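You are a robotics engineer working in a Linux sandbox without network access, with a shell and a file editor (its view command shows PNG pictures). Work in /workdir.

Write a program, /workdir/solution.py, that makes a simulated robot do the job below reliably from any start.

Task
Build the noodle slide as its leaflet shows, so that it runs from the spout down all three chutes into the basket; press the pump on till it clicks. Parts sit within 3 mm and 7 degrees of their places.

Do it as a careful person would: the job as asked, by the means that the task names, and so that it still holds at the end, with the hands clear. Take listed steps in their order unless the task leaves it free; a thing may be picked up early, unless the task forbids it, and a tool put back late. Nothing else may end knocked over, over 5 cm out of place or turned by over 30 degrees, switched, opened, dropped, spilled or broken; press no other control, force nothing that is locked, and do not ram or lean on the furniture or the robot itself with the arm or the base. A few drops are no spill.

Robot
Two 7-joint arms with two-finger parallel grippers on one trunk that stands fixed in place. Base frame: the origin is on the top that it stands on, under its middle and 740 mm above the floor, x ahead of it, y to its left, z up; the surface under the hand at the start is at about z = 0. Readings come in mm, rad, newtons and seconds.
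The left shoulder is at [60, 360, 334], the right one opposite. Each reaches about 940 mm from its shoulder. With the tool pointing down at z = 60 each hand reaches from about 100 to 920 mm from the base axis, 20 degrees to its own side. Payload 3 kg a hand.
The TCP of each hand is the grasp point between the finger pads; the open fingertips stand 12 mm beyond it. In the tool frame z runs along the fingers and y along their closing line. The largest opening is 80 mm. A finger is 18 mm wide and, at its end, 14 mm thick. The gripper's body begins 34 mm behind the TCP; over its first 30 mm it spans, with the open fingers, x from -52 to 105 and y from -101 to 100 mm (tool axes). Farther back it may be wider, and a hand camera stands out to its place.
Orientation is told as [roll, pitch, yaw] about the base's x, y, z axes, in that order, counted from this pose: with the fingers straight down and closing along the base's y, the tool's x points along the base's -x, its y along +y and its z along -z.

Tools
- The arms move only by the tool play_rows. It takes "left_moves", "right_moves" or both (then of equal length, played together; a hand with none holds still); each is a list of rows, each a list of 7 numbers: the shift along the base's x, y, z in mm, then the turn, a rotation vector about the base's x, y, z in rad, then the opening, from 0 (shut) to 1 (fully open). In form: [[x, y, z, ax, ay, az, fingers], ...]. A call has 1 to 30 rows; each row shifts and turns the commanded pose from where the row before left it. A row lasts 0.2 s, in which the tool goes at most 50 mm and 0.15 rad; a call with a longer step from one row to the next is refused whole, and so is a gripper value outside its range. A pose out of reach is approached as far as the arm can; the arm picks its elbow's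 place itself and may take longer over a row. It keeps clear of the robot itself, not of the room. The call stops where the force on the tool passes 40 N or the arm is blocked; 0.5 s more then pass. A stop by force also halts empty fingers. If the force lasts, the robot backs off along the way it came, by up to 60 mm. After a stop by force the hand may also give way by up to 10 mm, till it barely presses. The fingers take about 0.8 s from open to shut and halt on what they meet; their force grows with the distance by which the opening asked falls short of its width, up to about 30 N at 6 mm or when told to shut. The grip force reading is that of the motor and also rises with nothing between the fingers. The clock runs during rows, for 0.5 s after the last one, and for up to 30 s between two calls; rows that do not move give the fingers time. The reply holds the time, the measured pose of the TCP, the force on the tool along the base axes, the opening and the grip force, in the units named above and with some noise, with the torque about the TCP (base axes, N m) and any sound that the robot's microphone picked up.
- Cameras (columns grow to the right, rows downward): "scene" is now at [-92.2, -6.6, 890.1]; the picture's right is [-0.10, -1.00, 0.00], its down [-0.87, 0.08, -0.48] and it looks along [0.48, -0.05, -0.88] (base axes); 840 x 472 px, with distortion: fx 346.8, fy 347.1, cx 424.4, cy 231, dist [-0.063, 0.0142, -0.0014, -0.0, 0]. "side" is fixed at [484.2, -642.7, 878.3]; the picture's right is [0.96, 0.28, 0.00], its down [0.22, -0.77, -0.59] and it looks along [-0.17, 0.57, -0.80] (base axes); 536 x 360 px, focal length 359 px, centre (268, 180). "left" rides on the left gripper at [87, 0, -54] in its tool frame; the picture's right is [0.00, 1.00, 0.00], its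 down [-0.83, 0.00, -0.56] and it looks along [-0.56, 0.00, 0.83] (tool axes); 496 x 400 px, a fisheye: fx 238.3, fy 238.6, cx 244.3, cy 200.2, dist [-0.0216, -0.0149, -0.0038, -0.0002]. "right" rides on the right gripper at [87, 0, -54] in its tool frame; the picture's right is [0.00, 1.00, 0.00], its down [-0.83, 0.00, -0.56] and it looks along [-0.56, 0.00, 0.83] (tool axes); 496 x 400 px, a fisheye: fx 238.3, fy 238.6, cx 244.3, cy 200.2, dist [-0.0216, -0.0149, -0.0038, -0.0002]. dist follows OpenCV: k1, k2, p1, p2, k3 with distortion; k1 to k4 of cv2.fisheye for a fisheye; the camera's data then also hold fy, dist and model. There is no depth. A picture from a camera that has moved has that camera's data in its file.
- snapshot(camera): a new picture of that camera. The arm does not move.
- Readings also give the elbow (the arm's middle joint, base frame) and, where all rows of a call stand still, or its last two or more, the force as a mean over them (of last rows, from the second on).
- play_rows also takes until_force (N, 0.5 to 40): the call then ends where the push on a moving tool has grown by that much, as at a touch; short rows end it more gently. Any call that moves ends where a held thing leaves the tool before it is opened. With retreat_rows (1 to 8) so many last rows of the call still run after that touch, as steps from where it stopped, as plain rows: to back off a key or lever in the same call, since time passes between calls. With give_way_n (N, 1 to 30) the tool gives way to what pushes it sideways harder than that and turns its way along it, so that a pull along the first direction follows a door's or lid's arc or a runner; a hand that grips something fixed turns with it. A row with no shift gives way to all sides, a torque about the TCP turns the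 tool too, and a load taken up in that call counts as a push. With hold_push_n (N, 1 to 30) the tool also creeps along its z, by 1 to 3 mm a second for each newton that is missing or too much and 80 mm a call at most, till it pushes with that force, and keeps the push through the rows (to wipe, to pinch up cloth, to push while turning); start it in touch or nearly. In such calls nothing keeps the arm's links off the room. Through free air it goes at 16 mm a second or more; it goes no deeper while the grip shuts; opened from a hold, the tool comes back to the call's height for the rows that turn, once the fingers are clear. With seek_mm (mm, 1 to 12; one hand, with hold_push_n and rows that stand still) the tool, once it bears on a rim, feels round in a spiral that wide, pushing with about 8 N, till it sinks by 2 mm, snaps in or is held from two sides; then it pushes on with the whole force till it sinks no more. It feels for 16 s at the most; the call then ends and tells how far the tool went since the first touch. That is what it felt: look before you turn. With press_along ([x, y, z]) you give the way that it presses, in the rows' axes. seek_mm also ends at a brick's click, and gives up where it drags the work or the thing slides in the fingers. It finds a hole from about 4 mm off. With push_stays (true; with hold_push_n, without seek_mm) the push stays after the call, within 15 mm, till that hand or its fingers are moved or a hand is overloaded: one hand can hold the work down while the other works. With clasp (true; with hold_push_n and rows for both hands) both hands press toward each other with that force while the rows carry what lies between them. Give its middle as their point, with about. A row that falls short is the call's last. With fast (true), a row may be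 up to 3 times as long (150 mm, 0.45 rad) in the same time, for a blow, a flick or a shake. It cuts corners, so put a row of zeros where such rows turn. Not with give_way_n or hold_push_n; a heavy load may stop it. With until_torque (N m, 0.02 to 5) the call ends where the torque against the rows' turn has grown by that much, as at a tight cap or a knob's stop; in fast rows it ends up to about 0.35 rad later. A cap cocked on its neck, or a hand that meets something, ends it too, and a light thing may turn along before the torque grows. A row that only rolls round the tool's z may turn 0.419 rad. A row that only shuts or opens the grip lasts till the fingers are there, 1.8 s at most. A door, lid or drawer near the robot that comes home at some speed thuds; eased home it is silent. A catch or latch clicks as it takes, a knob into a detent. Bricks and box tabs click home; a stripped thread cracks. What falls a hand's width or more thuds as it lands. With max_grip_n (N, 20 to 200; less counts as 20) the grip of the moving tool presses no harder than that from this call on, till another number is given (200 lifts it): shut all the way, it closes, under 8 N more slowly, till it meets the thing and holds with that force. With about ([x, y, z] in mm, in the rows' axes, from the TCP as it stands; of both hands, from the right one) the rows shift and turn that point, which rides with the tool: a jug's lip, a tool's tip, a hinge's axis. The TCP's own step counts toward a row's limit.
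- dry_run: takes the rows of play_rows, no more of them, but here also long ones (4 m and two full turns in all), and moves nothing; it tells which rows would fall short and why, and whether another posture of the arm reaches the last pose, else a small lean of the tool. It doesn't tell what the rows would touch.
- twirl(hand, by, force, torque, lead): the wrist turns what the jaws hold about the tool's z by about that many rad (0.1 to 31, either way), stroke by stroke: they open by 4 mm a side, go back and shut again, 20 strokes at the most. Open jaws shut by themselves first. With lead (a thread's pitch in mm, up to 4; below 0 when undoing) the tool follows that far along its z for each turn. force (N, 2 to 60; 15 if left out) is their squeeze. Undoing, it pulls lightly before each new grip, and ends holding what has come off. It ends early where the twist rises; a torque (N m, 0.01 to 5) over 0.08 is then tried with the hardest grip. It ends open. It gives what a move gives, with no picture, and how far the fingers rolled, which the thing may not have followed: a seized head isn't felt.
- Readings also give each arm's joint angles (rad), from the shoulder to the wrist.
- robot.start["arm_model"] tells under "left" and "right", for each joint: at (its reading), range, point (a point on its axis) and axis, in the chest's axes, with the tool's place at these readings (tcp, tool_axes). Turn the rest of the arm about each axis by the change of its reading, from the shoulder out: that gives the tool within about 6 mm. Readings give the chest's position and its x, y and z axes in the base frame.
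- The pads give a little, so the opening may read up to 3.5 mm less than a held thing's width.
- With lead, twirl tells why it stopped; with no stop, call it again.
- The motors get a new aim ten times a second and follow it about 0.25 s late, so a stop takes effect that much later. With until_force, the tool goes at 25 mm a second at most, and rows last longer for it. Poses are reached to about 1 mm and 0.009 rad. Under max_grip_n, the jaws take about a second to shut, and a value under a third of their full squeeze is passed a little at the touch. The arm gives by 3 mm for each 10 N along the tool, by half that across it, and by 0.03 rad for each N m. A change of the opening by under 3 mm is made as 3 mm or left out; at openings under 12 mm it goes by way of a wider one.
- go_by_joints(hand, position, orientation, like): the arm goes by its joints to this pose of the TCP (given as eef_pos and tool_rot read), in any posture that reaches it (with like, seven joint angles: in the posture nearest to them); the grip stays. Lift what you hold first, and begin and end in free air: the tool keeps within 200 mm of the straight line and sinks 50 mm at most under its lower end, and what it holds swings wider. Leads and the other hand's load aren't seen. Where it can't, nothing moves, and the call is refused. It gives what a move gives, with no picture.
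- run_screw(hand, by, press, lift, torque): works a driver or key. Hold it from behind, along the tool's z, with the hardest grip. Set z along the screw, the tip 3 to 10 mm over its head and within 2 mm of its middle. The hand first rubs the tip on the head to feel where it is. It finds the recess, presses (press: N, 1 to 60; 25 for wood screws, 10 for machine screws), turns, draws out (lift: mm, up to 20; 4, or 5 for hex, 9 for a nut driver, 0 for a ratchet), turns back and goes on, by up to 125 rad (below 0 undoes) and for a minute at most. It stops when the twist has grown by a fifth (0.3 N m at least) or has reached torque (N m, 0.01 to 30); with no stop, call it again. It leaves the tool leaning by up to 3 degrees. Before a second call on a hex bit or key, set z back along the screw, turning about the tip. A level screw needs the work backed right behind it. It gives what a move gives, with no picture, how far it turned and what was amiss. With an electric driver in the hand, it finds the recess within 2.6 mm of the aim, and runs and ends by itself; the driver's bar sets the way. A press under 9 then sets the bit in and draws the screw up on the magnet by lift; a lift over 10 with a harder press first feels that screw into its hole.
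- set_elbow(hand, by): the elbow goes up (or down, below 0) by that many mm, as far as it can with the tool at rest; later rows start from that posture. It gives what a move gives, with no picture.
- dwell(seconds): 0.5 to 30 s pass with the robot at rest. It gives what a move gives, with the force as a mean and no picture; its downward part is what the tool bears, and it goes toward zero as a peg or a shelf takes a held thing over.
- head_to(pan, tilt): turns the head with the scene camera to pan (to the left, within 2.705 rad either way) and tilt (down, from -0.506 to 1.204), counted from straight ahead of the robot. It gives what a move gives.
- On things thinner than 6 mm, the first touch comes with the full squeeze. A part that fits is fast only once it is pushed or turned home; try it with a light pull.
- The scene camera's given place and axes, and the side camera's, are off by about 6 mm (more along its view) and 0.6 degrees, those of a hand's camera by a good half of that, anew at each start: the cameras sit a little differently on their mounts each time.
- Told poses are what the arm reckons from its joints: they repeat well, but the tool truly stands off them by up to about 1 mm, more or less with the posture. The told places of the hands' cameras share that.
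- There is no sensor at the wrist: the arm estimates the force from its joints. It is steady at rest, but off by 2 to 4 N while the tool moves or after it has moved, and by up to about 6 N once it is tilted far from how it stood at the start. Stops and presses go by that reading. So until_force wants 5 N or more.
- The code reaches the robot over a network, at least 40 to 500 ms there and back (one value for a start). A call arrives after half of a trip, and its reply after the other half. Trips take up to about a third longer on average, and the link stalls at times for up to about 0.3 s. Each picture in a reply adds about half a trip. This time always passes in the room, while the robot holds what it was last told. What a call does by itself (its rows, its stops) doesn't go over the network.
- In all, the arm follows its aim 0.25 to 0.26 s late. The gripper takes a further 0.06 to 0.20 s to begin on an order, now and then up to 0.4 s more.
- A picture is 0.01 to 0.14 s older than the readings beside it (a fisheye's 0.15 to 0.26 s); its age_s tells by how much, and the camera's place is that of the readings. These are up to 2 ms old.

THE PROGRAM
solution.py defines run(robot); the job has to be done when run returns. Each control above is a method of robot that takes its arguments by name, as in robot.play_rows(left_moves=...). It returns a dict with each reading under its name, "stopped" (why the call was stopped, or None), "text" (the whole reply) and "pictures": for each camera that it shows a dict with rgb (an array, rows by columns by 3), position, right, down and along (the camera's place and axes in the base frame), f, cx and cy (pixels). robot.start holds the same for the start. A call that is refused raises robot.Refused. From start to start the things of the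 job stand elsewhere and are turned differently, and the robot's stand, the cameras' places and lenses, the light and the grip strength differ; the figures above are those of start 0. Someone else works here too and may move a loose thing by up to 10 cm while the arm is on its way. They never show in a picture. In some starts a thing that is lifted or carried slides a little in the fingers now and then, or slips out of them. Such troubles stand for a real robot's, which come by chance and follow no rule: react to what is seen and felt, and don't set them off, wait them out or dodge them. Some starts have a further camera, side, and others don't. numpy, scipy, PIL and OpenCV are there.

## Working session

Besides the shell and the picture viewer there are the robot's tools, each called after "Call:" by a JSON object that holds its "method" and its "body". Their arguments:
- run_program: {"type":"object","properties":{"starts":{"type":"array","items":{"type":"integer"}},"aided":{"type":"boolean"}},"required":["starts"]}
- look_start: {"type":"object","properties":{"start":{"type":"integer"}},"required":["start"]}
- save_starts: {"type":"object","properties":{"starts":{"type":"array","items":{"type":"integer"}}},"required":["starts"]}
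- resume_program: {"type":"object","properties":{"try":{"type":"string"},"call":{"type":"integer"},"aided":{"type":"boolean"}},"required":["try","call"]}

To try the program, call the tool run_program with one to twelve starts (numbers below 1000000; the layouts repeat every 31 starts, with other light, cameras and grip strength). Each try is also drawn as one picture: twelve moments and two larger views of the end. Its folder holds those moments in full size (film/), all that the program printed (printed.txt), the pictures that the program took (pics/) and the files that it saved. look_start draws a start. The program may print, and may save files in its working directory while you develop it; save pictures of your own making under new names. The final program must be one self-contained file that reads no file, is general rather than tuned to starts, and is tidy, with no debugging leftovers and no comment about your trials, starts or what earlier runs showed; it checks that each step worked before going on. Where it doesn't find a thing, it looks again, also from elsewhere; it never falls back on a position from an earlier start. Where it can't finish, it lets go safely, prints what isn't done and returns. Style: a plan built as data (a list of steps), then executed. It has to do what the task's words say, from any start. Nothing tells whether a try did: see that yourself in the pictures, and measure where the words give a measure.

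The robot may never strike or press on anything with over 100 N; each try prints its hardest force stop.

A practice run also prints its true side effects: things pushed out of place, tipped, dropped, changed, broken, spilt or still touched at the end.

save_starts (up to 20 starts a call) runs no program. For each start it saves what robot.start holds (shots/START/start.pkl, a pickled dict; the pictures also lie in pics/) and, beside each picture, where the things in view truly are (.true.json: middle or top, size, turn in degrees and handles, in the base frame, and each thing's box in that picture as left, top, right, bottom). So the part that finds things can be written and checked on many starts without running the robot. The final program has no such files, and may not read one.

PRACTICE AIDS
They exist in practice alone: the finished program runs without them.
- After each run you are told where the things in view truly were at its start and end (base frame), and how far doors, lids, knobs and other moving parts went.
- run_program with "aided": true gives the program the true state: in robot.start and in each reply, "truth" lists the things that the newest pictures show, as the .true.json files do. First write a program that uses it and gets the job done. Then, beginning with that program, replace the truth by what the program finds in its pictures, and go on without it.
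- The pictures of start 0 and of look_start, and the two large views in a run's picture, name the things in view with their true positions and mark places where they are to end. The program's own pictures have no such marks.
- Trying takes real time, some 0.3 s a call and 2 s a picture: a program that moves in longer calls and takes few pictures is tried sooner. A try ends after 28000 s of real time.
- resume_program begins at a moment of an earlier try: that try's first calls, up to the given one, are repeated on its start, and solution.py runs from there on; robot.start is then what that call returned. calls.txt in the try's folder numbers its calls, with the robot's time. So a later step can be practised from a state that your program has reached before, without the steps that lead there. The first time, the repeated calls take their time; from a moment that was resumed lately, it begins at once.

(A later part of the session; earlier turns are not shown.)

Call:
{"method": "run_program", "body": {"starts": [32,35,42,44,58,67]}}

```text
start 32: the program ran to its end; ended at 837 s after 389 calls; force stops 1, the hardest at 40 N; side effects: somen dish is still touched; picture: runs/020_start32/film.png
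truly, at the start (base frame, mm): noodle slide basin middle [388.0, 103.0, 25.0], turned -91.0 degrees; bamboo joint middle [264.0, -99.0, 36.0], turned -99.0 degrees; bamboo chute middle [220.0, 359.0, 32.0], turned 57.0 degrees; bamboo joint middle [240.0, -195.0, 36.0], turned -90.0 degrees; bamboo joint middle [171.0, -51.0, 15.0], turned 47.0 degrees; bamboo chute middle [375.0, 358.0, 32.0], turned -69.0 degrees; bamboo joint middle [442.0, -57.0, 27.0], turned 176.0 degrees; bamboo joint middle [393.0, -156.0, 36.0], turned 131.0 degrees; bamboo joint middle [214.0, -346.0, 36.0], turned -168.0 degrees; bamboo chute middle [455.0, 366.0, 32.0], turned -90.0 degrees; noodle basket middle [522.0, -188.0, 31.0], turned -61.0 degrees; spring onion dish middle [304.0, -308.0, 25.0], turned 109.0 degrees; riser pipe middle [465.0, -305.0, 85.0], turned -90.0 degrees; water spout middle [297.0, 506.0, 26.0], turned -166.0 degrees; water pump middle [382.0, -263.0, 28.0], turned -155.0 degrees; noodle slide leaflet middle [644.0, 122.0, 133.0], turned -86.0 degrees
truly, at the end (base frame, mm): noodle slide basin middle [388.0, 103.0, 25.0], turned -91.0 degrees; bamboo joint middle [264.0, -99.0, 36.0], turned -99.0 degrees; bamboo chute middle [220.0, 359.0, 32.0], turned 57.0 degrees; bamboo joint middle [240.0, -195.0, 36.0], turned -90.0 degrees; bamboo joint middle [171.0, -51.0, 15.0], turned 47.0 degrees; bamboo chute middle [375.0, 358.0, 32.0], turned -69.0 degrees; bamboo joint middle [442.0, -57.0, 27.0], turned 176.0 degrees; bamboo joint middle [393.0, -156.0, 36.0], turned 131.0 degrees; bamboo joint middle [214.0, -346.0, 36.0], turned -168.0 degrees; bamboo chute middle [455.0, 366.0, 32.0], turned -90.0 degrees; noodle basket middle [523.0, -188.0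, 31.0], turned -61.0 degrees; spring onion dish middle [371.0, 529.0, 442.0], turned -76.0 degrees; riser pipe middle [465.0, -305.0, 85.0], turned -90.0 degrees; water spout middle [297.0, 506.0, 26.0], turned -166.0 degrees; water pump middle [379.0, -260.0, 28.0], turned 137.0 degrees
fit dish (red post): the dish does not go onto its peg
fit dish (red post): the dish does not go onto its peg
fit dish (red post): the dish does not go onto its peg
fit dish (red post): no way is found to set down the dish
fit dish (red post): no way is found to set down the dish
fit dish (red post): no way is found to set down the dish
fit dish (red post): no way is found to set down the dish
Giving up: no way is found to set down the dish
Not done: fit dish (red post), fit basket (ring), fit pump (black post), press pump (black post), fit joint (first green post), fit chute (first green post), fit joint (second green post), fit joint (second green post), fit chute (second green post), fit joint (third green post), fit joint (third green post), fit joint (third green post), fit chute (third green post), fit riser (black post), fit spout (black post), inspect basin (all)
calls 389 pics 100 cpu 61 clock [836.9]

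start 35: the program ran to its end; ended at 912 s after 424 calls; force stops 0; side effects: none; picture: runs/020_start35/film.png
truly, at the start (base frame, mm): noodle slide basin middle [355.0, 190.0, 25.0], turned -90.0 degrees; bamboo joint middle [224.0, -67.0, 36.0], turned 94.0 degrees; bamboo chute middle [523.0, 559.0, 24.0], turned -90.0 degrees; bamboo joint middle [230.0, -141.0, 36.0], turned 93.0 degrees; bamboo joint middle [457.0, -148.0, 36.0], turned -101.0 degrees; bamboo chute middle [331.0, 594.0, 32.0], turned 99.0 degrees; bamboo joint middle [273.0, -218.0, 36.0], turned 94.0 degrees; bamboo joint middle [343.0, 36.0, 32.0], turned 69.0 degrees; bamboo joint middle [146.0, -208.0, 15.0], turned -89.0 degrees; bamboo chute middle [424.0, 569.0, 32.0], turned 101.0 degrees; noodle basket middle [455.0, -35.0, 33.0], turned -90.0 degrees; spring onion dish middle [395.0, -130.0, 25.0], turned -90.0 degrees; riser pipe middle [465.0, -205.0, 85.0], turned -90.0 degrees; water spout middle [166.0, 496.0, 16.0], turned -153.0 degrees; water pump middle [281.0, -92.0, 28.0], turned 158.0 degrees; noodle slide leaflet middle [645.0, 218.0, 133.0], turned -86.0 degrees
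truly, at the end (base frame, mm): noodle slide basin middle [355.0, 189.0, 25.0], turned -90.0 degrees; bamboo joint middle [285.0, 152.0, 64.0], turned 0.0 degrees; bamboo chute middle [374.0, 99.0, 144.0], turned -179.0 degrees; bamboo joint middle [373.0, 99.0, 106.0], turned 91.0 degrees; bamboo joint middle [373.0, 99.0, 64.0], turned 90.0 degrees; bamboo chute middle [426.0, 187.0, 186.0], turned -91.0 degrees; bamboo joint middle [425.0, 187.0, 64.0], turned 180.0 degrees; bamboo joint middle [425.0, 186.0, 148.0], turned 180.0 degrees; bamboo joint middle [425.0, 187.0, 106.0], turned -90.0 degrees; bamboo chute middle [285.0, 151.0, 102.0], turned 90.0 degrees; noodle basket middle [293.0, 265.0, 29.0], turned -42.0 degrees; spring onion dish middle [363.0, 219.0, 53.0], turned 0.0 degrees; riser pipe middle [425.0, 297.0, 158.0], turned -180.0 degrees; water spout middle [425.0, 280.0, 239.0], turned -90.0 degrees; water pump middle [425.0, 297.0, 66.0], turned 90.0 degrees
fit pump (black post): the pump is not where it was
fit pump (black post): the right hand finds no clear way
fit joint (third green post): the right hand finds no clear way
The slide is built.
calls 424 pics 97 cpu 102 clock [912.0]

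start 42: the program ran to its end; ended at 917 s after 427 calls; force stops 0; side effects: none; picture: runs/020_start42/film.png
truly, at the start (base frame, mm): noodle slide basin middle [366.0, 94.0, 25.0], turned -88.0 degrees; bamboo joint middle [239.0, -292.0, 36.0], turned 21.0 degrees; bamboo chute middle [207.0, 434.0, 32.0], turned -13.0 degrees; bamboo joint middle [463.0, -224.0, 36.0], turned -139.0 degrees; bamboo joint middle [351.0, -114.0, 36.0], turned -74.0 degrees; bamboo chute middle [341.0, 374.0, 32.0], turned -92.0 degrees; bamboo joint middle [369.0, -199.0, 36.0], turned 19.0 degrees; bamboo joint middle [352.0, -321.0, 36.0], turned 5.0 degrees; bamboo joint middle [400.0, -320.0, 36.0], turned 163.0 degrees; bamboo chute middle [490.0, 474.0, 32.0], turned -76.0 degrees; noodle basket middle [477.0, -124.0, 33.0], turned -98.0 degrees; spring onion dish middle [238.0, -197.0, 25.0], turned 121.0 degrees; riser pipe middle [457.0, -300.0, 85.0], turned -91.0 degrees; water spout middle [252.0, 279.0, 26.0], turned 8.0 degrees; water pump middle [225.0, -120.0, 28.0], turned -169.0 degrees; noodle slide leaflet middle [662.0, 6.0, 133.0], turned -88.0 degrees
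truly, at the end (base frame, mm): noodle slide basin middle [366.0, 94.0, 25.0], turned -88.0 degrees; bamboo joint middle [436.0, 93.0, 64.0], turned 92.0 degrees; bamboo chute middle [387.0, 5.0, 144.0], turned -177.0 degrees; bamboo joint middle [386.0, 5.0, 106.0], turned -88.0 degrees; bamboo joint middle [297.0, 54.0, 64.0], turned -88.0 degrees; bamboo chute middle [297.0, 54.0, 102.0], turned 92.0 degrees; bamboo joint middle [386.0, 4.0, 64.0], turned 2.0 degrees; bamboo joint middle [436.0, 93.0, 106.0], turned -88.0 degrees; bamboo joint middle [436.0, 94.0, 148.0], turned -88.0 degrees; bamboo chute middle [436.0, 95.0, 186.0], turned -88.0 degrees; noodle basket middle [301.0, 168.0, 29.0], turned -137.0 degrees; spring onion dish middle [372.0, 124.0, 53.0], turned -178.0 degrees; riser pipe middle [432.0, 204.0, 158.0], turned 3.0 degrees; water spout middle [156.0, 412.0, 11.0], turned 95.0 degrees; water pump middle [432.0, 204.0, 66.0], turned -178.0 degrees
fit pump (black post): the pump is not where it was
fit riser (black post): the riser is not in the fingers as it should be
fit spout (black post): the right hand ended 210 mm and 94 degrees short (stopped in row 9 (right hand): the held thing left the tool; the commanded pose is now the measured one)
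fit spout (black post): no spout can be taken
fit spout (black post): no spout can be taken
fit spout (black post): no spout can be taken
fit spout (black post): no spout can be taken
fit spout (black post): no spout can be taken
fit spout (black post): no spout can be taken
Not done: fit spout (black post), inspect basin (all)
calls 427 pics 108 cpu 99 clock [917.0]

start 44: the program ran to its end; ended at 760 s after 381 calls; force stops 0; side effects: somen dish is still touched; picture: runs/020_start44/film.png
truly, at the start (base frame, mm): noodle slide basin middle [363.0, 100.0, 25.0], turned -85.0 degrees; bamboo joint middle [238.0, -49.0, 15.0], turned 21.0 degrees; bamboo chute middle [220.0, 465.0, 32.0], turned 90.0 degrees; bamboo joint middle [160.0, -119.0, 15.0], turned 80.0 degrees; bamboo joint middle [377.0, -297.0, 36.0], turned -9.0 degrees; bamboo chute middle [321.0, 381.0, 32.0], turned -94.0 degrees; bamboo joint middle [310.0, -100.0, 36.0], turned -27.0 degrees; bamboo joint middle [258.0, -327.0, 36.0], turned -89.0 degrees; bamboo joint middle [552.0, -301.0, 15.0], turned -86.0 degrees; bamboo chute middle [444.0, 367.0, 32.0], turned 161.0 degrees; noodle basket middle [444.0, -113.0, 33.0], turned 30.0 degrees; spring onion dish middle [395.0, -230.0, 25.0], turned -90.0 degrees; riser pipe middle [465.0, -305.0, 85.0], turned -90.0 degrees; water spout middle [422.0, 541.0, 26.0], turned 70.0 degrees; water pump middle [248.0, -212.0, 28.0], turned -6.0 degrees; noodle slide leaflet middle [638.0, 46.0, 133.0], turned -90.0 degrees
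truly, at the end (base frame, mm): noodle slide basin middle [363.0, 100.0, 25.0], turned -85.0 degrees; bamboo joint middle [238.0, -49.0, 15.0], turned 21.0 degrees; bamboo chute middle [220.0, 465.0, 32.0], turned 90.0 degrees; bamboo joint middle [160.0, -119.0, 15.0], turned 80.0 degrees; bamboo joint middle [377.0, -297.0, 36.0], turned -9.0 degrees; bamboo chute middle [321.0, 381.0, 32.0], turned -94.0 degrees; bamboo joint middle [310.0, -100.0, 36.0], turned -27.0 degrees; bamboo joint middle [258.0, -327.0, 36.0], turned -89.0 degrees; bamboo joint middle [552.0, -301.0, 15.0], turned -86.0 degrees; bamboo chute middle [444.0, 367.0, 32.0], turned 161.0 degrees; noodle basket middle [444.0, -113.0, 33.0], turned 30.0 degrees; spring onion dish middle [376.0, 526.0, 443.0], turned 171.0 degrees; riser pipe middle [465.0, -305.0, 85.0], turned -90.0 degrees; water spout middle [422.0, 541.0, 26.0], turned 70.0 degrees; water pump middle [248.0, -212.0, 28.0], turned -6.0 degrees
fit dish (red post): the dish does not go onto its peg
fit dish (red post): the dish does not go onto its peg
fit dish (red post): the dish does not go onto its peg
fit dish (red post): no way is found to set down the dish
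fit dish (red post): no way is found to set down the dish
fit dish (red post): no way is found to set down the dish
fit dish (red post): no way is found to set down the dish
Giving up: no way is found to set down the dish
Not done: fit dish (red post), fit basket (ring), fit pump (black post), press pump (black post), fit joint (first green post), fit chute (first green post), fit joint (second green post), fit joint (second green post), fit chute (second green post), fit joint (third green post), fit joint (third green post), fit joint (third green post), fit chute (third green post), fit riser (black post), fit spout (black post), inspect basin (all)
calls 381 pics 97 cpu 54 clock [759.6]

start 58: the program ran to its end; ended at 1803 s after 682 calls; force stops 4, the hardest at 48 N; side effects: none; picture: runs/020_start58/film.png
truly, at the start (base frame, mm): noodle slide basin middle [349.0, 105.0, 25.0], turned -91.0 degrees; bamboo joint middle [372.0, -57.0, 27.0], turned 12.0 degrees; bamboo chute middle [227.0, 475.0, 32.0], turned -89.0 degrees; bamboo joint middle [491.0, -212.0, 36.0], turned 20.0 degrees; bamboo joint middle [334.0, -234.0, 36.0], turned -2.0 degrees; bamboo chute middle [353.0, 390.0, 32.0], turned -89.0 degrees; bamboo joint middle [347.0, -133.0, 36.0], turned 163.0 degrees; bamboo joint middle [267.0, -214.0, 36.0], turned 108.0 degrees; bamboo joint middle [232.0, -332.0, 36.0], turned -62.0 degrees; bamboo chute middle [453.0, 391.0, 32.0], turned -89.0 degrees; noodle basket middle [322.0, -337.0, 33.0], turned -82.0 degrees; spring onion dish middle [495.0, -132.0, 25.0], turned -98.0 degrees; riser pipe middle [465.0, -305.0, 85.0], turned -90.0 degrees; water spout middle [499.0, 532.0, 26.0], turned 48.0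 degrees; water pump middle [531.0, -294.0, 20.0], turned -78.0 degrees; noodle slide leaflet middle [635.0, 126.0, 133.0], turned -90.0 degrees
truly, at the end (base frame, mm): noodle slide basin middle [349.0, 105.0, 25.0], turned -91.0 degrees; bamboo joint middle [419.0, 101.0, 106.0], turned -1.0 degrees; bamboo chute middle [419.0, 102.0, 186.0], turned -90.0 degrees; bamboo joint middle [365.0, 14.0, 106.0], turned 89.0 degrees; bamboo joint middle [419.0, 101.0, 64.0], turned -1.0 degrees; bamboo chute middle [279.0, 68.0, 102.0], turned 89.0 degrees; bamboo joint middle [279.0, 69.0, 64.0], turned 179.0 degrees; bamboo joint middle [365.0, 14.0, 64.0], turned 179.0 degrees; bamboo joint middle [419.0, 101.0, 148.0], turned 0.0 degrees; bamboo chute middle [366.0, 14.0, 144.0], turned 179.0 degrees; noodle basket middle [289.0, 182.0, 29.0], turned -44.0 degrees; spring onion dish middle [358.0, 134.0, 53.0], turned -90.0 degrees; riser pipe middle [428.0, -361.0, 85.0], turned -100.0 degrees; water spout middle [499.0, 532.0, 26.0], turned 48.0 degrees; water pump middle [421.0, 211.0, 66.0], turned 179.0 degrees
fit basket (ring): the right hand ended 14 mm and 3 degrees short (None)
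fit basket (ring): the basket is not where it was
fit basket (ring): the right hand ended 24 mm and 6 degrees short (stopped in row 17 (right hand): the force on the tool passed its limit at 48 N (the readings are from after the stop); the commanded pose is now the measured one)
fit pump (black post): the pump has slipped out of the fingers
fit pump (black post): the pump is not where it was
fit joint (first green post): the joint is not where it was
fit joint (first green post): the joint is not where it was
fit joint (second green post): the joint is not where it was
fit joint (second green post): the joint is not where it was
fit joint (third green post): the left hand ended 33 mm and 3 degrees short (None)
fit joint (third green post): the joint is not where it was
fit riser (black post): no riser can be taken
fit riser (black post): no riser can be taken
fit riser (black post): no riser can be taken
fit riser (black post): no riser can be taken
fit riser (black post): no riser can be taken
fit riser (black post): no riser can be taken
fit riser (black post): the left hand ended 7 mm and 2 degrees short (None)
fit riser (black post): the left hand ended 172 mm and 98 degrees short (stopped in row 5 (left hand): the force on the tool passed its limit at 46 N (the readings are from after the stop); the commanded pose is now the measured one)
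fit riser (black post): the left hand ended 126 mm and 174 degrees short (stopped in row 14 (left hand): the force on the tool passed its limit at 40 N (the readings are from after the stop); the commanded pose is now the measured one)
Not done: fit riser (black post), fit spout (black post), inspect basin (all)
calls 682 pics 174 cpu 236 clock [1803.2]

start 67: the program ran to its end; ended at 1642 s after 721 calls; force stops 0; side effects: none; picture: runs/020_start67/film.png
truly, at the start (base frame, mm): noodle slide basin middle [323.0, 93.0, 25.0], turned -85.0 degrees; bamboo joint middle [205.0, -315.0, 36.0], turned -16.0 degrees; bamboo chute middle [229.0, 399.0, 32.0], turned -110.0 degrees; bamboo joint middle [219.0, -218.0, 36.0], turned 19.0 degrees; bamboo joint middle [373.0, -130.0, 36.0], turned 88.0 degrees; bamboo chute middle [342.0, 378.0, 32.0], turned -83.0 degrees; bamboo joint middle [265.0, -338.0, 36.0], turned -68.0 degrees; bamboo joint middle [211.0, -104.0, 36.0], turned -70.0 degrees; bamboo joint middle [273.0, -272.0, 36.0], turned -15.0 degrees; bamboo chute middle [479.0, 401.0, 32.0], turned -90.0 degrees; noodle basket middle [481.0, -157.0, 33.0], turned 2.0 degrees; spring onion dish middle [461.0, -243.0, 25.0], turned -95.0 degrees; riser pipe middle [465.0, -305.0, 85.0], turned -90.0 degrees; water spout middle [315.0, 533.0, 26.0], turned 174.0 degrees; water pump middle [339.0, -342.0, 28.0], turned 30.0 degrees; noodle slide leaflet middle [650.0, 48.0, 133.0], turned -94.0 degrees
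truly, at the end (base frame, mm): noodle slide basin middle [321.0, 94.0, 25.0], turned -84.0 degrees; bamboo joint middle [391.0, 98.0, 106.0], turned 97.0 degrees; bamboo chute middle [391.0, 99.0, 186.0], turned -84.0 degrees; bamboo joint middle [348.0, 6.0, 106.0], turned 96.0 degrees; bamboo joint middle [348.0, 6.0, 64.0], turned 96.0 degrees; bamboo chute middle [256.0, 48.0, 102.0], turned 96.0 degrees; bamboo joint middle [391.0, 98.0, 148.0], turned 7.0 degrees; bamboo joint middle [255.0, 49.0, 64.0], turned 6.0 degrees; bamboo joint middle [391.0, 98.0, 64.0], turned 7.0 degrees; bamboo chute middle [349.0, 5.0, 144.0], turned -174.0 degrees; noodle basket middle [251.0, 163.0, 29.0], turned -72.0 degrees; spring onion dish middle [326.0, 124.0, 53.0], turned -85.0 degrees; riser pipe middle [380.0, 208.0, 158.0], turned 5.0 degrees; water spout middle [378.0, 187.0, 245.0], turned -83.0 degrees; water pump middle [379.0, 208.0, 66.0], turned -176.0 degrees
fit pump (black post): the pump is not where it was
fit joint (first green post): the joint has slid in the fingers
fit joint (third green post): the left hand ended 78 mm and 2 degrees short (None)
fit chute (third green post): the right hand ended 295 mm and 19 degrees short (stopped in row 5 (right hand): the held thing left the tool; the commanded pose is now the measured one)
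fit chute (third green post): the basin is not where it was
fit chute (third green post): the basin is not where it was
fit chute (third green post): the basin is not where it was
fit spout (black post): no way is found to set down the spout
fit spout (black post): the left hand does not get to its resting place
fit spout (black post): the left hand does not get to its resting place
fit spout (black post): the left hand does not get to its resting place
fit spout (black post): the left hand does not get to its resting place
fit spout (black post): the left hand does not get to its resting place
fit spout (black post): the left hand ended 119 mm and 31 degrees short (stopped in row 14 (left hand): the held thing left the tool; the commanded pose is now the measured one)
fit spout (black post): no way is found to set down the spout
fit spout (black post): the spout has slid in the fingers
fit spout (black post): the spout has slipped out of the fingers
Not done: fit spout (black post), inspect basin (all)
calls 721 pics 172 cpu 155 clock [1641.8]
```

```bash
cd /workdir; ls; wc -l src/*; ls runs | tail -20
```

```text
build.py
cal2.pkl
dev.py
devtail.py
e_1.py
e_2.py
e_3.py
e_dry.py
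e_res.py
e_survey.py
exp1.py
exp2.py
explib.py
gfit.py
lg.py
mounts.pkl
pics
pv.py
ref.pkl
res.sh
runs
shapes_dev.py
shots
solution.py
src
src_old1
start0
sub.py
t1.py
t10.py
t11.py
t12.py
t13.py
t14.py
t15.py
t16.py
t17.py
t18.py
t19.py
t2.py
t20.py
t21.py
t22.py
t23.py
t24.py
t25.py
t26.py
t27.py
t28.py
t3.py
t30.py
t31.py
t32.py
t33.py
t34.py
t35.py
t36.py
t37.py
t38.py
t39.py
t4.py
t40.py
t41.py
t5.py
t6.py
t7.py
t8.py
t9.py
tmp
tools.py
why.py
why2.py
why3.py
    99 src/a_geometry.py
   113 src/b_shapes.py
   126 src/b_tkinds.py
   188 src/c_arm.py
    34 src/d_colours.py
    96 src/d_views.py
   154 src/e_fit.py
   150 src/f_find.py
   103 src/g_rig.py
   124 src/h_room.py
   272 src/i_plan.py
   371 src/j_shop.py
   290 src/k_work.py
    77 src/l_job.py
  2197 total
008_start3
008_start9
009_start11
009_start5
010_start5
011_start5
012_start5
013_start11
014_start11
015_start11
016_start11
017_start11
018_start36
019_start5
020_start32
020_start35
020_start42
020_start44
020_start58
020_start67
```

```bash
cd /workdir; cat src/a_geometry.py src/b_shapes.py src/b_tkinds.py
```

```text
import collections
import functools
import itertools
from dataclasses import dataclass, field, replace

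import cv2
import numpy as np
from scipy import ndimage
from scipy.spatial import cKDTree
from scipy.spatial.transform import Rotation

# ---------------------------------------------------------------------------
# Geometry. Lengths are in mm; a pose is a 4 x 4 matrix.
# ---------------------------------------------------------------------------

X, Y, Z = np.eye(3)
FINGERS_DOWN = np.diag([-1.0, 1.0, -1.0, 1.0])


def unit(v):
    return v / (np.linalg.norm(v, axis=-1, keepdims=True) + 1e-12)


def shift(*offset):
    T = np.eye(4)
    T[:3, 3] = np.ravel(offset)
    return T


def spin(vector):
    """The pose that turns by a rotation vector."""
    T = np.eye(4)
    T[:3, :3] = cv2.Rodrigues(np.array(vector, float))[0]
    return T


def turn(axis, degrees):
    return spin(unit(np.asarray(axis, float)) * np.radians(degrees))


def frame(x, z, origin):
    """The pose with this z axis, and an x axis as near to x as can be."""
    z = unit(np.asarray(z, float))
    y = unit(np.cross(z, x))
    T = shift(origin)
    T[:3, :3] = np.column_stack([np.cross(y, z), y, z])
    return T


def inv(T):
    return np.linalg.inv(T)


def apply(T, points):
    return np.asarray(points) @ T[:3, :3].T + T[:3, 3]


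def place_of(T):
    return T[:3, 3]


def nudged(T, step):
    """The pose shifted by step[:3] and turned by step[3:] about its origin."""
    return shift(place_of(T) + step[:3]) @ spin(step[3:]) @ shift(-place_of(T)) @ T


def step_between(A, B):
    """The step that nudges A onto B."""
    vector = Rotation.from_matrix(B[:3, :3] @ A[:3, :3].T).as_rotvec()
    return np.concatenate([place_of(B) - place_of(A), vector])


def gap_between(A, B):
    """Distance in mm and angle in degrees between two poses."""
    step = step_between(A, B)
    return np.linalg.norm(step[:3]), np.degrees(np.linalg.norm(step[3:]))


def poses_between(A, B, mm, rad):
    """Evenly spaced poses after A, up to B."""
    step = step_between(A, B)
    count = int(max(np.linalg.norm(step[:3]) / mm, np.linalg.norm(step[3:]) / rad)) + 1
    return [nudged(A, step * (i + 1) / count) for i in range(count)]


def yaw_of(T):
    return np.degrees(np.arctan2(T[1, 0] - T[0, 1], T[0, 0] + T[1, 1]))


def tilt_of(T):
    return np.degrees(np.arccos(np.clip(T[2, 2], -1, 1)))


def upright(x, y, z, yaw):
    return shift(x, y, z) @ turn(Z, yaw)


def wrap(angle, period=360.0):
    return (angle + period / 2) % period - period / 2


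# ---------------------------------------------------------------------------
# Shapes of the parts. Each has its origin in the middle of its foot, z up.
# ---------------------------------------------------------------------------

PEG_LENGTH = 14.0
COLOURS = ("green", "blue", "red", "yellow", "dark", "straw", "white", "pale", "any")


class Mesh:
    """Coloured sheets of quads, with samples along their edges (to fit) and on their faces (to collide)."""

    def __init__(self, *sheets, spacing=2.5):
        triangles, edges, colours, skin = [], [], [], {}
        for colour, grid in sheets:
            a, b, c, d = grid[:-1, :-1], grid[:-1, 1:], grid[1:, 1:], grid[1:, :-1]
            normals = unit(np.cross(c - a, d - b))
            triangles += [np.stack(t, axis=2).reshape(-1, 3, 3) for t in ((a, b, c), (a, c, d))]
            rings = np.concatenate([normals[:1], normals, normals[-1:]])
            closed = np.allclose(grid[:, 0], grid[:, -1])
            ends = (normals[:, -1:], normals[:, :1]) if closed else (normals[:, :1], normals[:, -1:])
            columns = np.concatenate([ends[0], normals, ends[1]], axis=1)
            last = -1 if closed else None
            edges += [np.stack([grid[:, :-1], grid[:, 1:], rings[:-1], rings[1:]], axis=2).reshape(-1, 4, 3),
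                      np.stack([grid[:-1], grid[1:], columns[:, :-1], columns[:, 1:]], axis=2)[:, :last].reshape(-1, 4, 3)]
            colours += [COLOURS.index(colour)] * (len(edges[-1]) + len(edges[-2]))
            for quad in np.stack([a, b, c, d], axis=2).reshape(-1, 4, 3):
                sides = np.linalg.norm(quad - np.roll(quad, -1, axis=0), axis=1)
                s, t = (np.linspace(0, 1, int(max(sides[i], sides[i + 2]) / spacing) + 2) for i in (0, 1))
                s, t = s[:, None, None], t[None, :, None]
                patch = (1 - t) * ((1 - s) * quad[0] + s * quad[1]) + t * ((1 - s) * quad[3] + s * quad[2])
                skin.setdefault(colour, []).append(patch.reshape(-1, 3))
        triangles = np.concatenate(triangles)
        normals = np.cross(triangles[:, 1] - triangles[:, 0], triangles[:, 2] - triangles[:, 0])
        solid = np.linalg.norm(normals, axis=1) > 1e-6
        self.triangles, self.normals = triangles[solid], unit(normals[solid])
        self._sample_edges(np.concatenate(edges), np.array(colours), spacing)
        self.patches = {colour: thinned(np.concatenate(points), spacing) for colour, points in skin.items()}
        self.skin = np.concatenate(list(self.patches.values()))
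        self.corners = np.unique(self.triangles.reshape(-1, 3).round(3), axis=0)
        self.middle = (self.corners.min(axis=0) + self.corners.max(axis=0)) / 2
        self.radius = np.linalg.norm(self.corners - self.middle, axis=1).max()

    def _sample_edges(self, edges, colours, spacing):
        length = np.linalg.norm(edges[:, 1] - edges[:, 0], axis=1)
        bend = np.sum(edges[:, 2] * edges[:, 3], axis=1)
        keep = (length > 0.1) & (bend < 0.9999)
        edges, length, bend, colours = edges[keep], length[keep], bend[keep], colours[keep]
        count = np.maximum(np.round(length / spacing), 1).astype(int)
        index = np.repeat(np.arange(len(edges)), count)
        along = np.concatenate([(np.arange(n) + 0.5) / n for n in count])[:, None]
        self.edge_points = edges[index, 0] * (1 - along) + edges[index, 1] * along
        self.edge_spans = ((edges[:, 1] - edges[:, 0]) / count[:, None])[index]
        self.edge_faces = edges[index, 2:]
        self.edge_sharp = bend[index] < 0.8
        self.edge_colours = colours[index]

    def depth(self, eye, rays):
        """How far unit rays from the eye go till they meet the mesh (inf where they miss)."""
        corners = self.triangles - eye
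        offsets = np.sum(corners[:, 0] * self.normals, axis=1)
        facing = offsets < 0
        corners, offsets, normals = corners[facing], offsets[facing], self.normals[facing]
        sides = np.cross(corners, np.roll(corners, -1, axis=1)).astype(np.float32)
        single = rays.astype(np.float32)
        ray, face = np.nonzero((single @ sides[:, 0].T <= 0) & (single @ sides[:, 1].T <= 0)
                               & (single @ sides[:, 2].T <= 0))
        depth = np.full(len(rays), np.inf)
        np.minimum.at(depth, ray, np.abs(offsets[face] / (np.sum(rays[ray] * normals[face], axis=1) - 1e-9)))
        return depth


def thinned(points, spacing):
    """One of the points from each cube of this size."""
    return points[np.unique(np.floor(points / spacing).astype(int), axis=0, return_index=True)[1]]


def lathe(profile, sides=24, sweep=(0, 360)):
    """A profile of (radius, height), listed with the solid on its left, turned about z."""
    radius, height = np.transpose(profile)[:, :, None]
    angle = np.radians(np.linspace(*sweep, sides + 1))
    return np.stack(np.broadcast_arrays(radius * np.cos(angle), radius * np.sin(angle), height), axis=2)


def square(profile):
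    """Like lathe, with a square section; the profile gives half widths."""
    return lathe([(r * np.sqrt(2), z) for r, z in profile], 4, (45, 405))


def tray(half_x, half_y, profile):
    """Like lathe, drawn out to a rectangle with round corners."""
    quarters = [lathe(profile, 3, (90 * k, 90 * k + 90)) + [sx * half_x, sy * half_y, 0]
                for k, (sx, sy) in enumerate([(1, 1), (-1, 1), (-1, -1), (1, -1)])]
    return np.concatenate(quarters + [quarters[0][:, :1]], axis=1)


def peg(z):
    return square([(6, z), (6, z + PEG_LENGTH - 1.5), (4.5, z + PEG_LENGTH), (0, z + PEG_LENGTH)])


def socket():
    """The mouth of the socket in a part's foot."""
    return square([(0, -0.05), (6.4, -0.05), (6.4, 0.05)])


def trough(start, end, outer, inner):
    """The lower half of a pipe that runs along x."""
    angle = np.radians(np.linspace(180, 360, 13))
    arc = np.column_stack([np.zeros(13), np.cos(angle), np.sin(angle)])
    section = np.concatenate([arc * outer, arc[::-1] * inner, arc[:1] * outer])
    core = np.concatenate([arc, arc[::-1], arc[:1]]) * (outer + inner) / 2
    return np.stack([core + X * start, section + X * start, section + X * end, core + X * end])


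@dataclass(eq=False)
class Grip:
    """A way to take a part: the pads' middle on the origin of the pose, closing along its y."""
    pose: np.ndarray
    width: float
    pitches: tuple          # degrees by which the hand may lean about the closing line
    cost: float = 0.0
    all_round: bool = True  # it may be turned about the part's axis


@dataclass(eq=False)
class Kind:
    name: str
    colour: str             # what it is looked for by
    mesh: Mesh
    attitudes: tuple = ((0, 0),)    # (roll, pitch) in degrees, in which it can come to rest
    grips: tuple = ()
    rivals: tuple = ()      # moves of it that leave it looking much the same
    count: int = 1
    round_body: bool = False
    keyed: bool = False     # round, but for a square socket
    top: float = 0.0        # height of the face under its peg
    band: float = 200.0     # it is looked for up to this height
    yaws: tuple = ()        # the ways it can face, if not all


POSTS = {"black post": ("dark", -108.0, 70.0), "red post": ("red", -30.0, 8.0),
         "first green post": ("green", 37.5, -70.0), "second green post": ("green", 90.0, 17.5),
         "third green post": ("green", 2.5, 70.0)}
POST_TOP, BASIN_FLOOR, RING = 36.0, 4.0, (-76.0, -62.0)
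CHUTE_AXIS = shift(0, 0, 42.3) @ turn(Y, 5)
TUMBLED = tuple((0, pitch) for pitch in (0, 23, 45, 65, 90, 112))
STEEP, SIDEWAYS = (0, 15, 30, 45), (60, 75, 90, 105, 120, 135, 150, 180)
AWKWARD = 5.0           # the cost of a grip that is for need only


def cylinder(radius, low, high, sides=24):
    return lathe([(0, low), (radius, low), (radius, high), (0, high)], sides)


def basin_mesh():
    sheets = [("blue", tray(123.65, 98.25, [(0, 0), (8, 0), (11, 34.3), (8.8, 34.3), (5.8, BASIN_FLOOR)]))]
    for colour, x, y in POSTS.values():
        sheets += [(colour, cylinder(15.45, 0, POST_TOP) + [x, y, 0]), (colour, peg(POST_TOP) + [x, y, 0])]
    around = np.radians(np.arange(-90, 271, 30))
    tube = np.column_stack([32.2 + 2 * np.cos(around), 11.9 + 2 * np.sin(around)])
    return Mesh(*sheets, ("white", lathe(tube) + [*RING, 0]), spacing=3.5)


def leaflet_mesh():
    section = np.array([[0, -97, 5], [0, -95, 4], [0, 56, 265], [0, 54, 266], [0, -97, 5]], float)
    core = np.tile(section[:4].mean(axis=0), (5, 1))
    return Mesh(("white", np.stack([core - X * 210, section - X * 210, section + X * 210, core + X * 210])), spacing=7)


def chute_mesh():
    end_plate = lathe([(0, -87.5), (19.5, -87.5), (19.5, -85.5), (0, -85.5)], 12, (-90, 90))
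    return Mesh(("green", apply(CHUTE_AXIS, trough(-87.5, 87.4, 20.0, 16.9))),
                ("green", apply(CHUTE_AXIS @ turn(Y, 90), end_plate)),
                ("green", cylinder(12.7, 0, 23)), spacing=3)


def spout_mesh():
    nozzle = lathe([(0, 12.7), (5.6, 12.7), (5.6, 28.5), (3, 32), (0, 32)], 12) + [42.3, 0, 0]
    return Mesh(("yellow", cylinder(13.6, 0, 35.7)), ("yellow", nozzle),
                ("yellow", apply(shift(0, 0, 28.2) @ turn(Y, 90), cylinder(5.5, 10, 42, 12))))


def dish_mesh():
    bowl = lathe([(0, 0), (13.9, 0), (13.9, 15.1), (26.9, 34.3), (21, 28.9)])
    return Mesh(("red", bowl), ("any", lathe([(21, 28.9), (0, 28.9)])), ("any", socket()))


def basket_mesh():
    profile = [(0, 0), (28.9, 0), (38, 49.6), (41.1, 50.5), (38.1, 50.6), (26.9, 2.7), (0, 2.7)]
    return Mesh(("straw", lathe(profile, 32)), spacing=3)


def pad_mesh():
    """The back half of a finger's pad, in the tool frame with the hand shut."""
    outline = np.array([[1, 0, -1], [-1, 0, -1], [-1, 0, 1], [1, 0, 1], [1, 0, -1]]) * [9.8, 0, 7.07]
    return Mesh(("dark", np.stack([outline + 3 * Y, outline + 9.2 * Y, 0 * outline + 9.2 * Y]) + 1.33 * Z), spacing=1)


def pegged_kind(name, colour, peg_colour, radius, height, low_grip, **more):
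    grips = [Grip(shift(0, 0, height - 8.5), 2 * radius, STEEP), Grip(shift(0, 0, low_grip), 2 * radius, SIDEWAYS),
             Grip(shift(0, 0, height - 10), 2 * radius, SIDEWAYS[:4], 3.0),
             *(Grip(shift(0, 0, z), 2 * radius, (45, *SIDEWAYS[:6]), AWKWARD) for z in (4, height / 2, height - 4))]
    if height + PEG_LENGTH < 65:
        grips.append(Grip(shift(0, 0, (height + PEG_LENGTH) / 2) @ turn(X, 90), height + PEG_LENGTH, (0,), AWKWARD))
    mesh = Mesh((colour, cylinder(radius, 0, height)), (peg_colour, peg(height)), ("any", socket()))
    end_for_end = shift(0, 0, height) @ turn(X, 180)
    return Kind(name, colour, mesh, grips=grips, rivals=(end_for_end,), round_body=True, keyed=True, top=height, **more)


def chute_grips():
    """Across the trough, by the foot, or by one wall at an angle below its rim."""
    grips = [Grip(CHUTE_AXIS @ shift(x, 0, -1), 40.0, (0, 15, 30), abs(x) / 20, False) for x in range(-60, 61, 20)]
    grips.append(Grip(shift(0, 0, 6) @ turn(Z, 90), 25.6, SIDEWAYS, all_round=False))
    for x, side, angle in itertools.product((0, -25, 25, -50, 50), (0, 180), (20, 30)):
        inner, rim = 16.9 * np.cos(np.radians(angle)), 16.9 * np.sin(np.radians(angle))
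        wall = shift(x, 0, 0) @ turn(Z, side) @ turn(X, -angle) @ shift(0, (20 + inner) / 2, 10 - rim)
        grips.append(Grip(CHUTE_AXIS @ wall, 20 - inner, (0, 15), AWKWARD + abs(x) / 20, False))
    return grips


PAD = Kind("pad", "dark", pad_mesh())
BASIN = Kind("basin", "blue", basin_mesh(), rivals=(turn(Z, 180),))
LEAFLET = Kind("leaflet", "white", leaflet_mesh(), band=50.0, yaws=tuple(range(-120, -59, 4)),
               rivals=tuple(shift(x, 0, 0) for x in range(-190, 191, 20)))
JOINT = pegged_kind("joint", "green", "pale", 15.05, 42.0, 9.5, attitudes=TUMBLED, count=6)
PUMP = pegged_kind("pump", "dark", "dark", 20.0, 45.0, 11, attitudes=TUMBLED)
RISER = pegged_kind("riser", "white", "white", 12.0, 140.0, 80, attitudes=((0, 0), (0, 90)))
DISH = Kind("dish", "red", dish_mesh(), ((0, 0), (0, 30), (0, 69), (0, 180)), round_body=True, keyed=True,
            grips=(Grip(shift(0, 0, 33.5), 53.6, (0, 15, 30)), Grip(shift(0, 0, 5.5), 27.8, (75, 90, 105, 120, 150, 180))))
BASKET = Kind("basket", "straw", basket_mesh(), ((0, 0), (0, 13), (0, 76), (0, 180)), round_body=True,
              grips=(Grip(shift(0, 36, 39) @ turn(X, -12.5), 5.0, STEEP), Grip(shift(0, 0, 9), 63.0, SIDEWAYS, 3.0)))
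SPOUT = Kind("spout", "yellow", spout_mesh(),
             ((0, 0), (0, 22), (0, -22), (25, 0), (-25, 0), (90, 10), (-90, 10), (180, 0)),
             grips=(Grip(shift(0, 0, 26), 27.6, STEEP), Grip(shift(0, 0, 9), 27.6, SIDEWAYS)))
CHUTE = Kind("chute", "green", chute_mesh(),
             ((0, 0), (0, 12), (0, -14), (0, -24), (22, 0), (-22, 0), (80, 0), (-80, 0), (180, -5)),
             chute_grips(), (turn(Z, 180), CHUTE_AXIS @ turn(Z, 180) @ inv(CHUTE_AXIS)), count=3)
PARTS = (BASKET, DISH, PUMP, SPOUT, CHUTE, JOINT, RISER)
```

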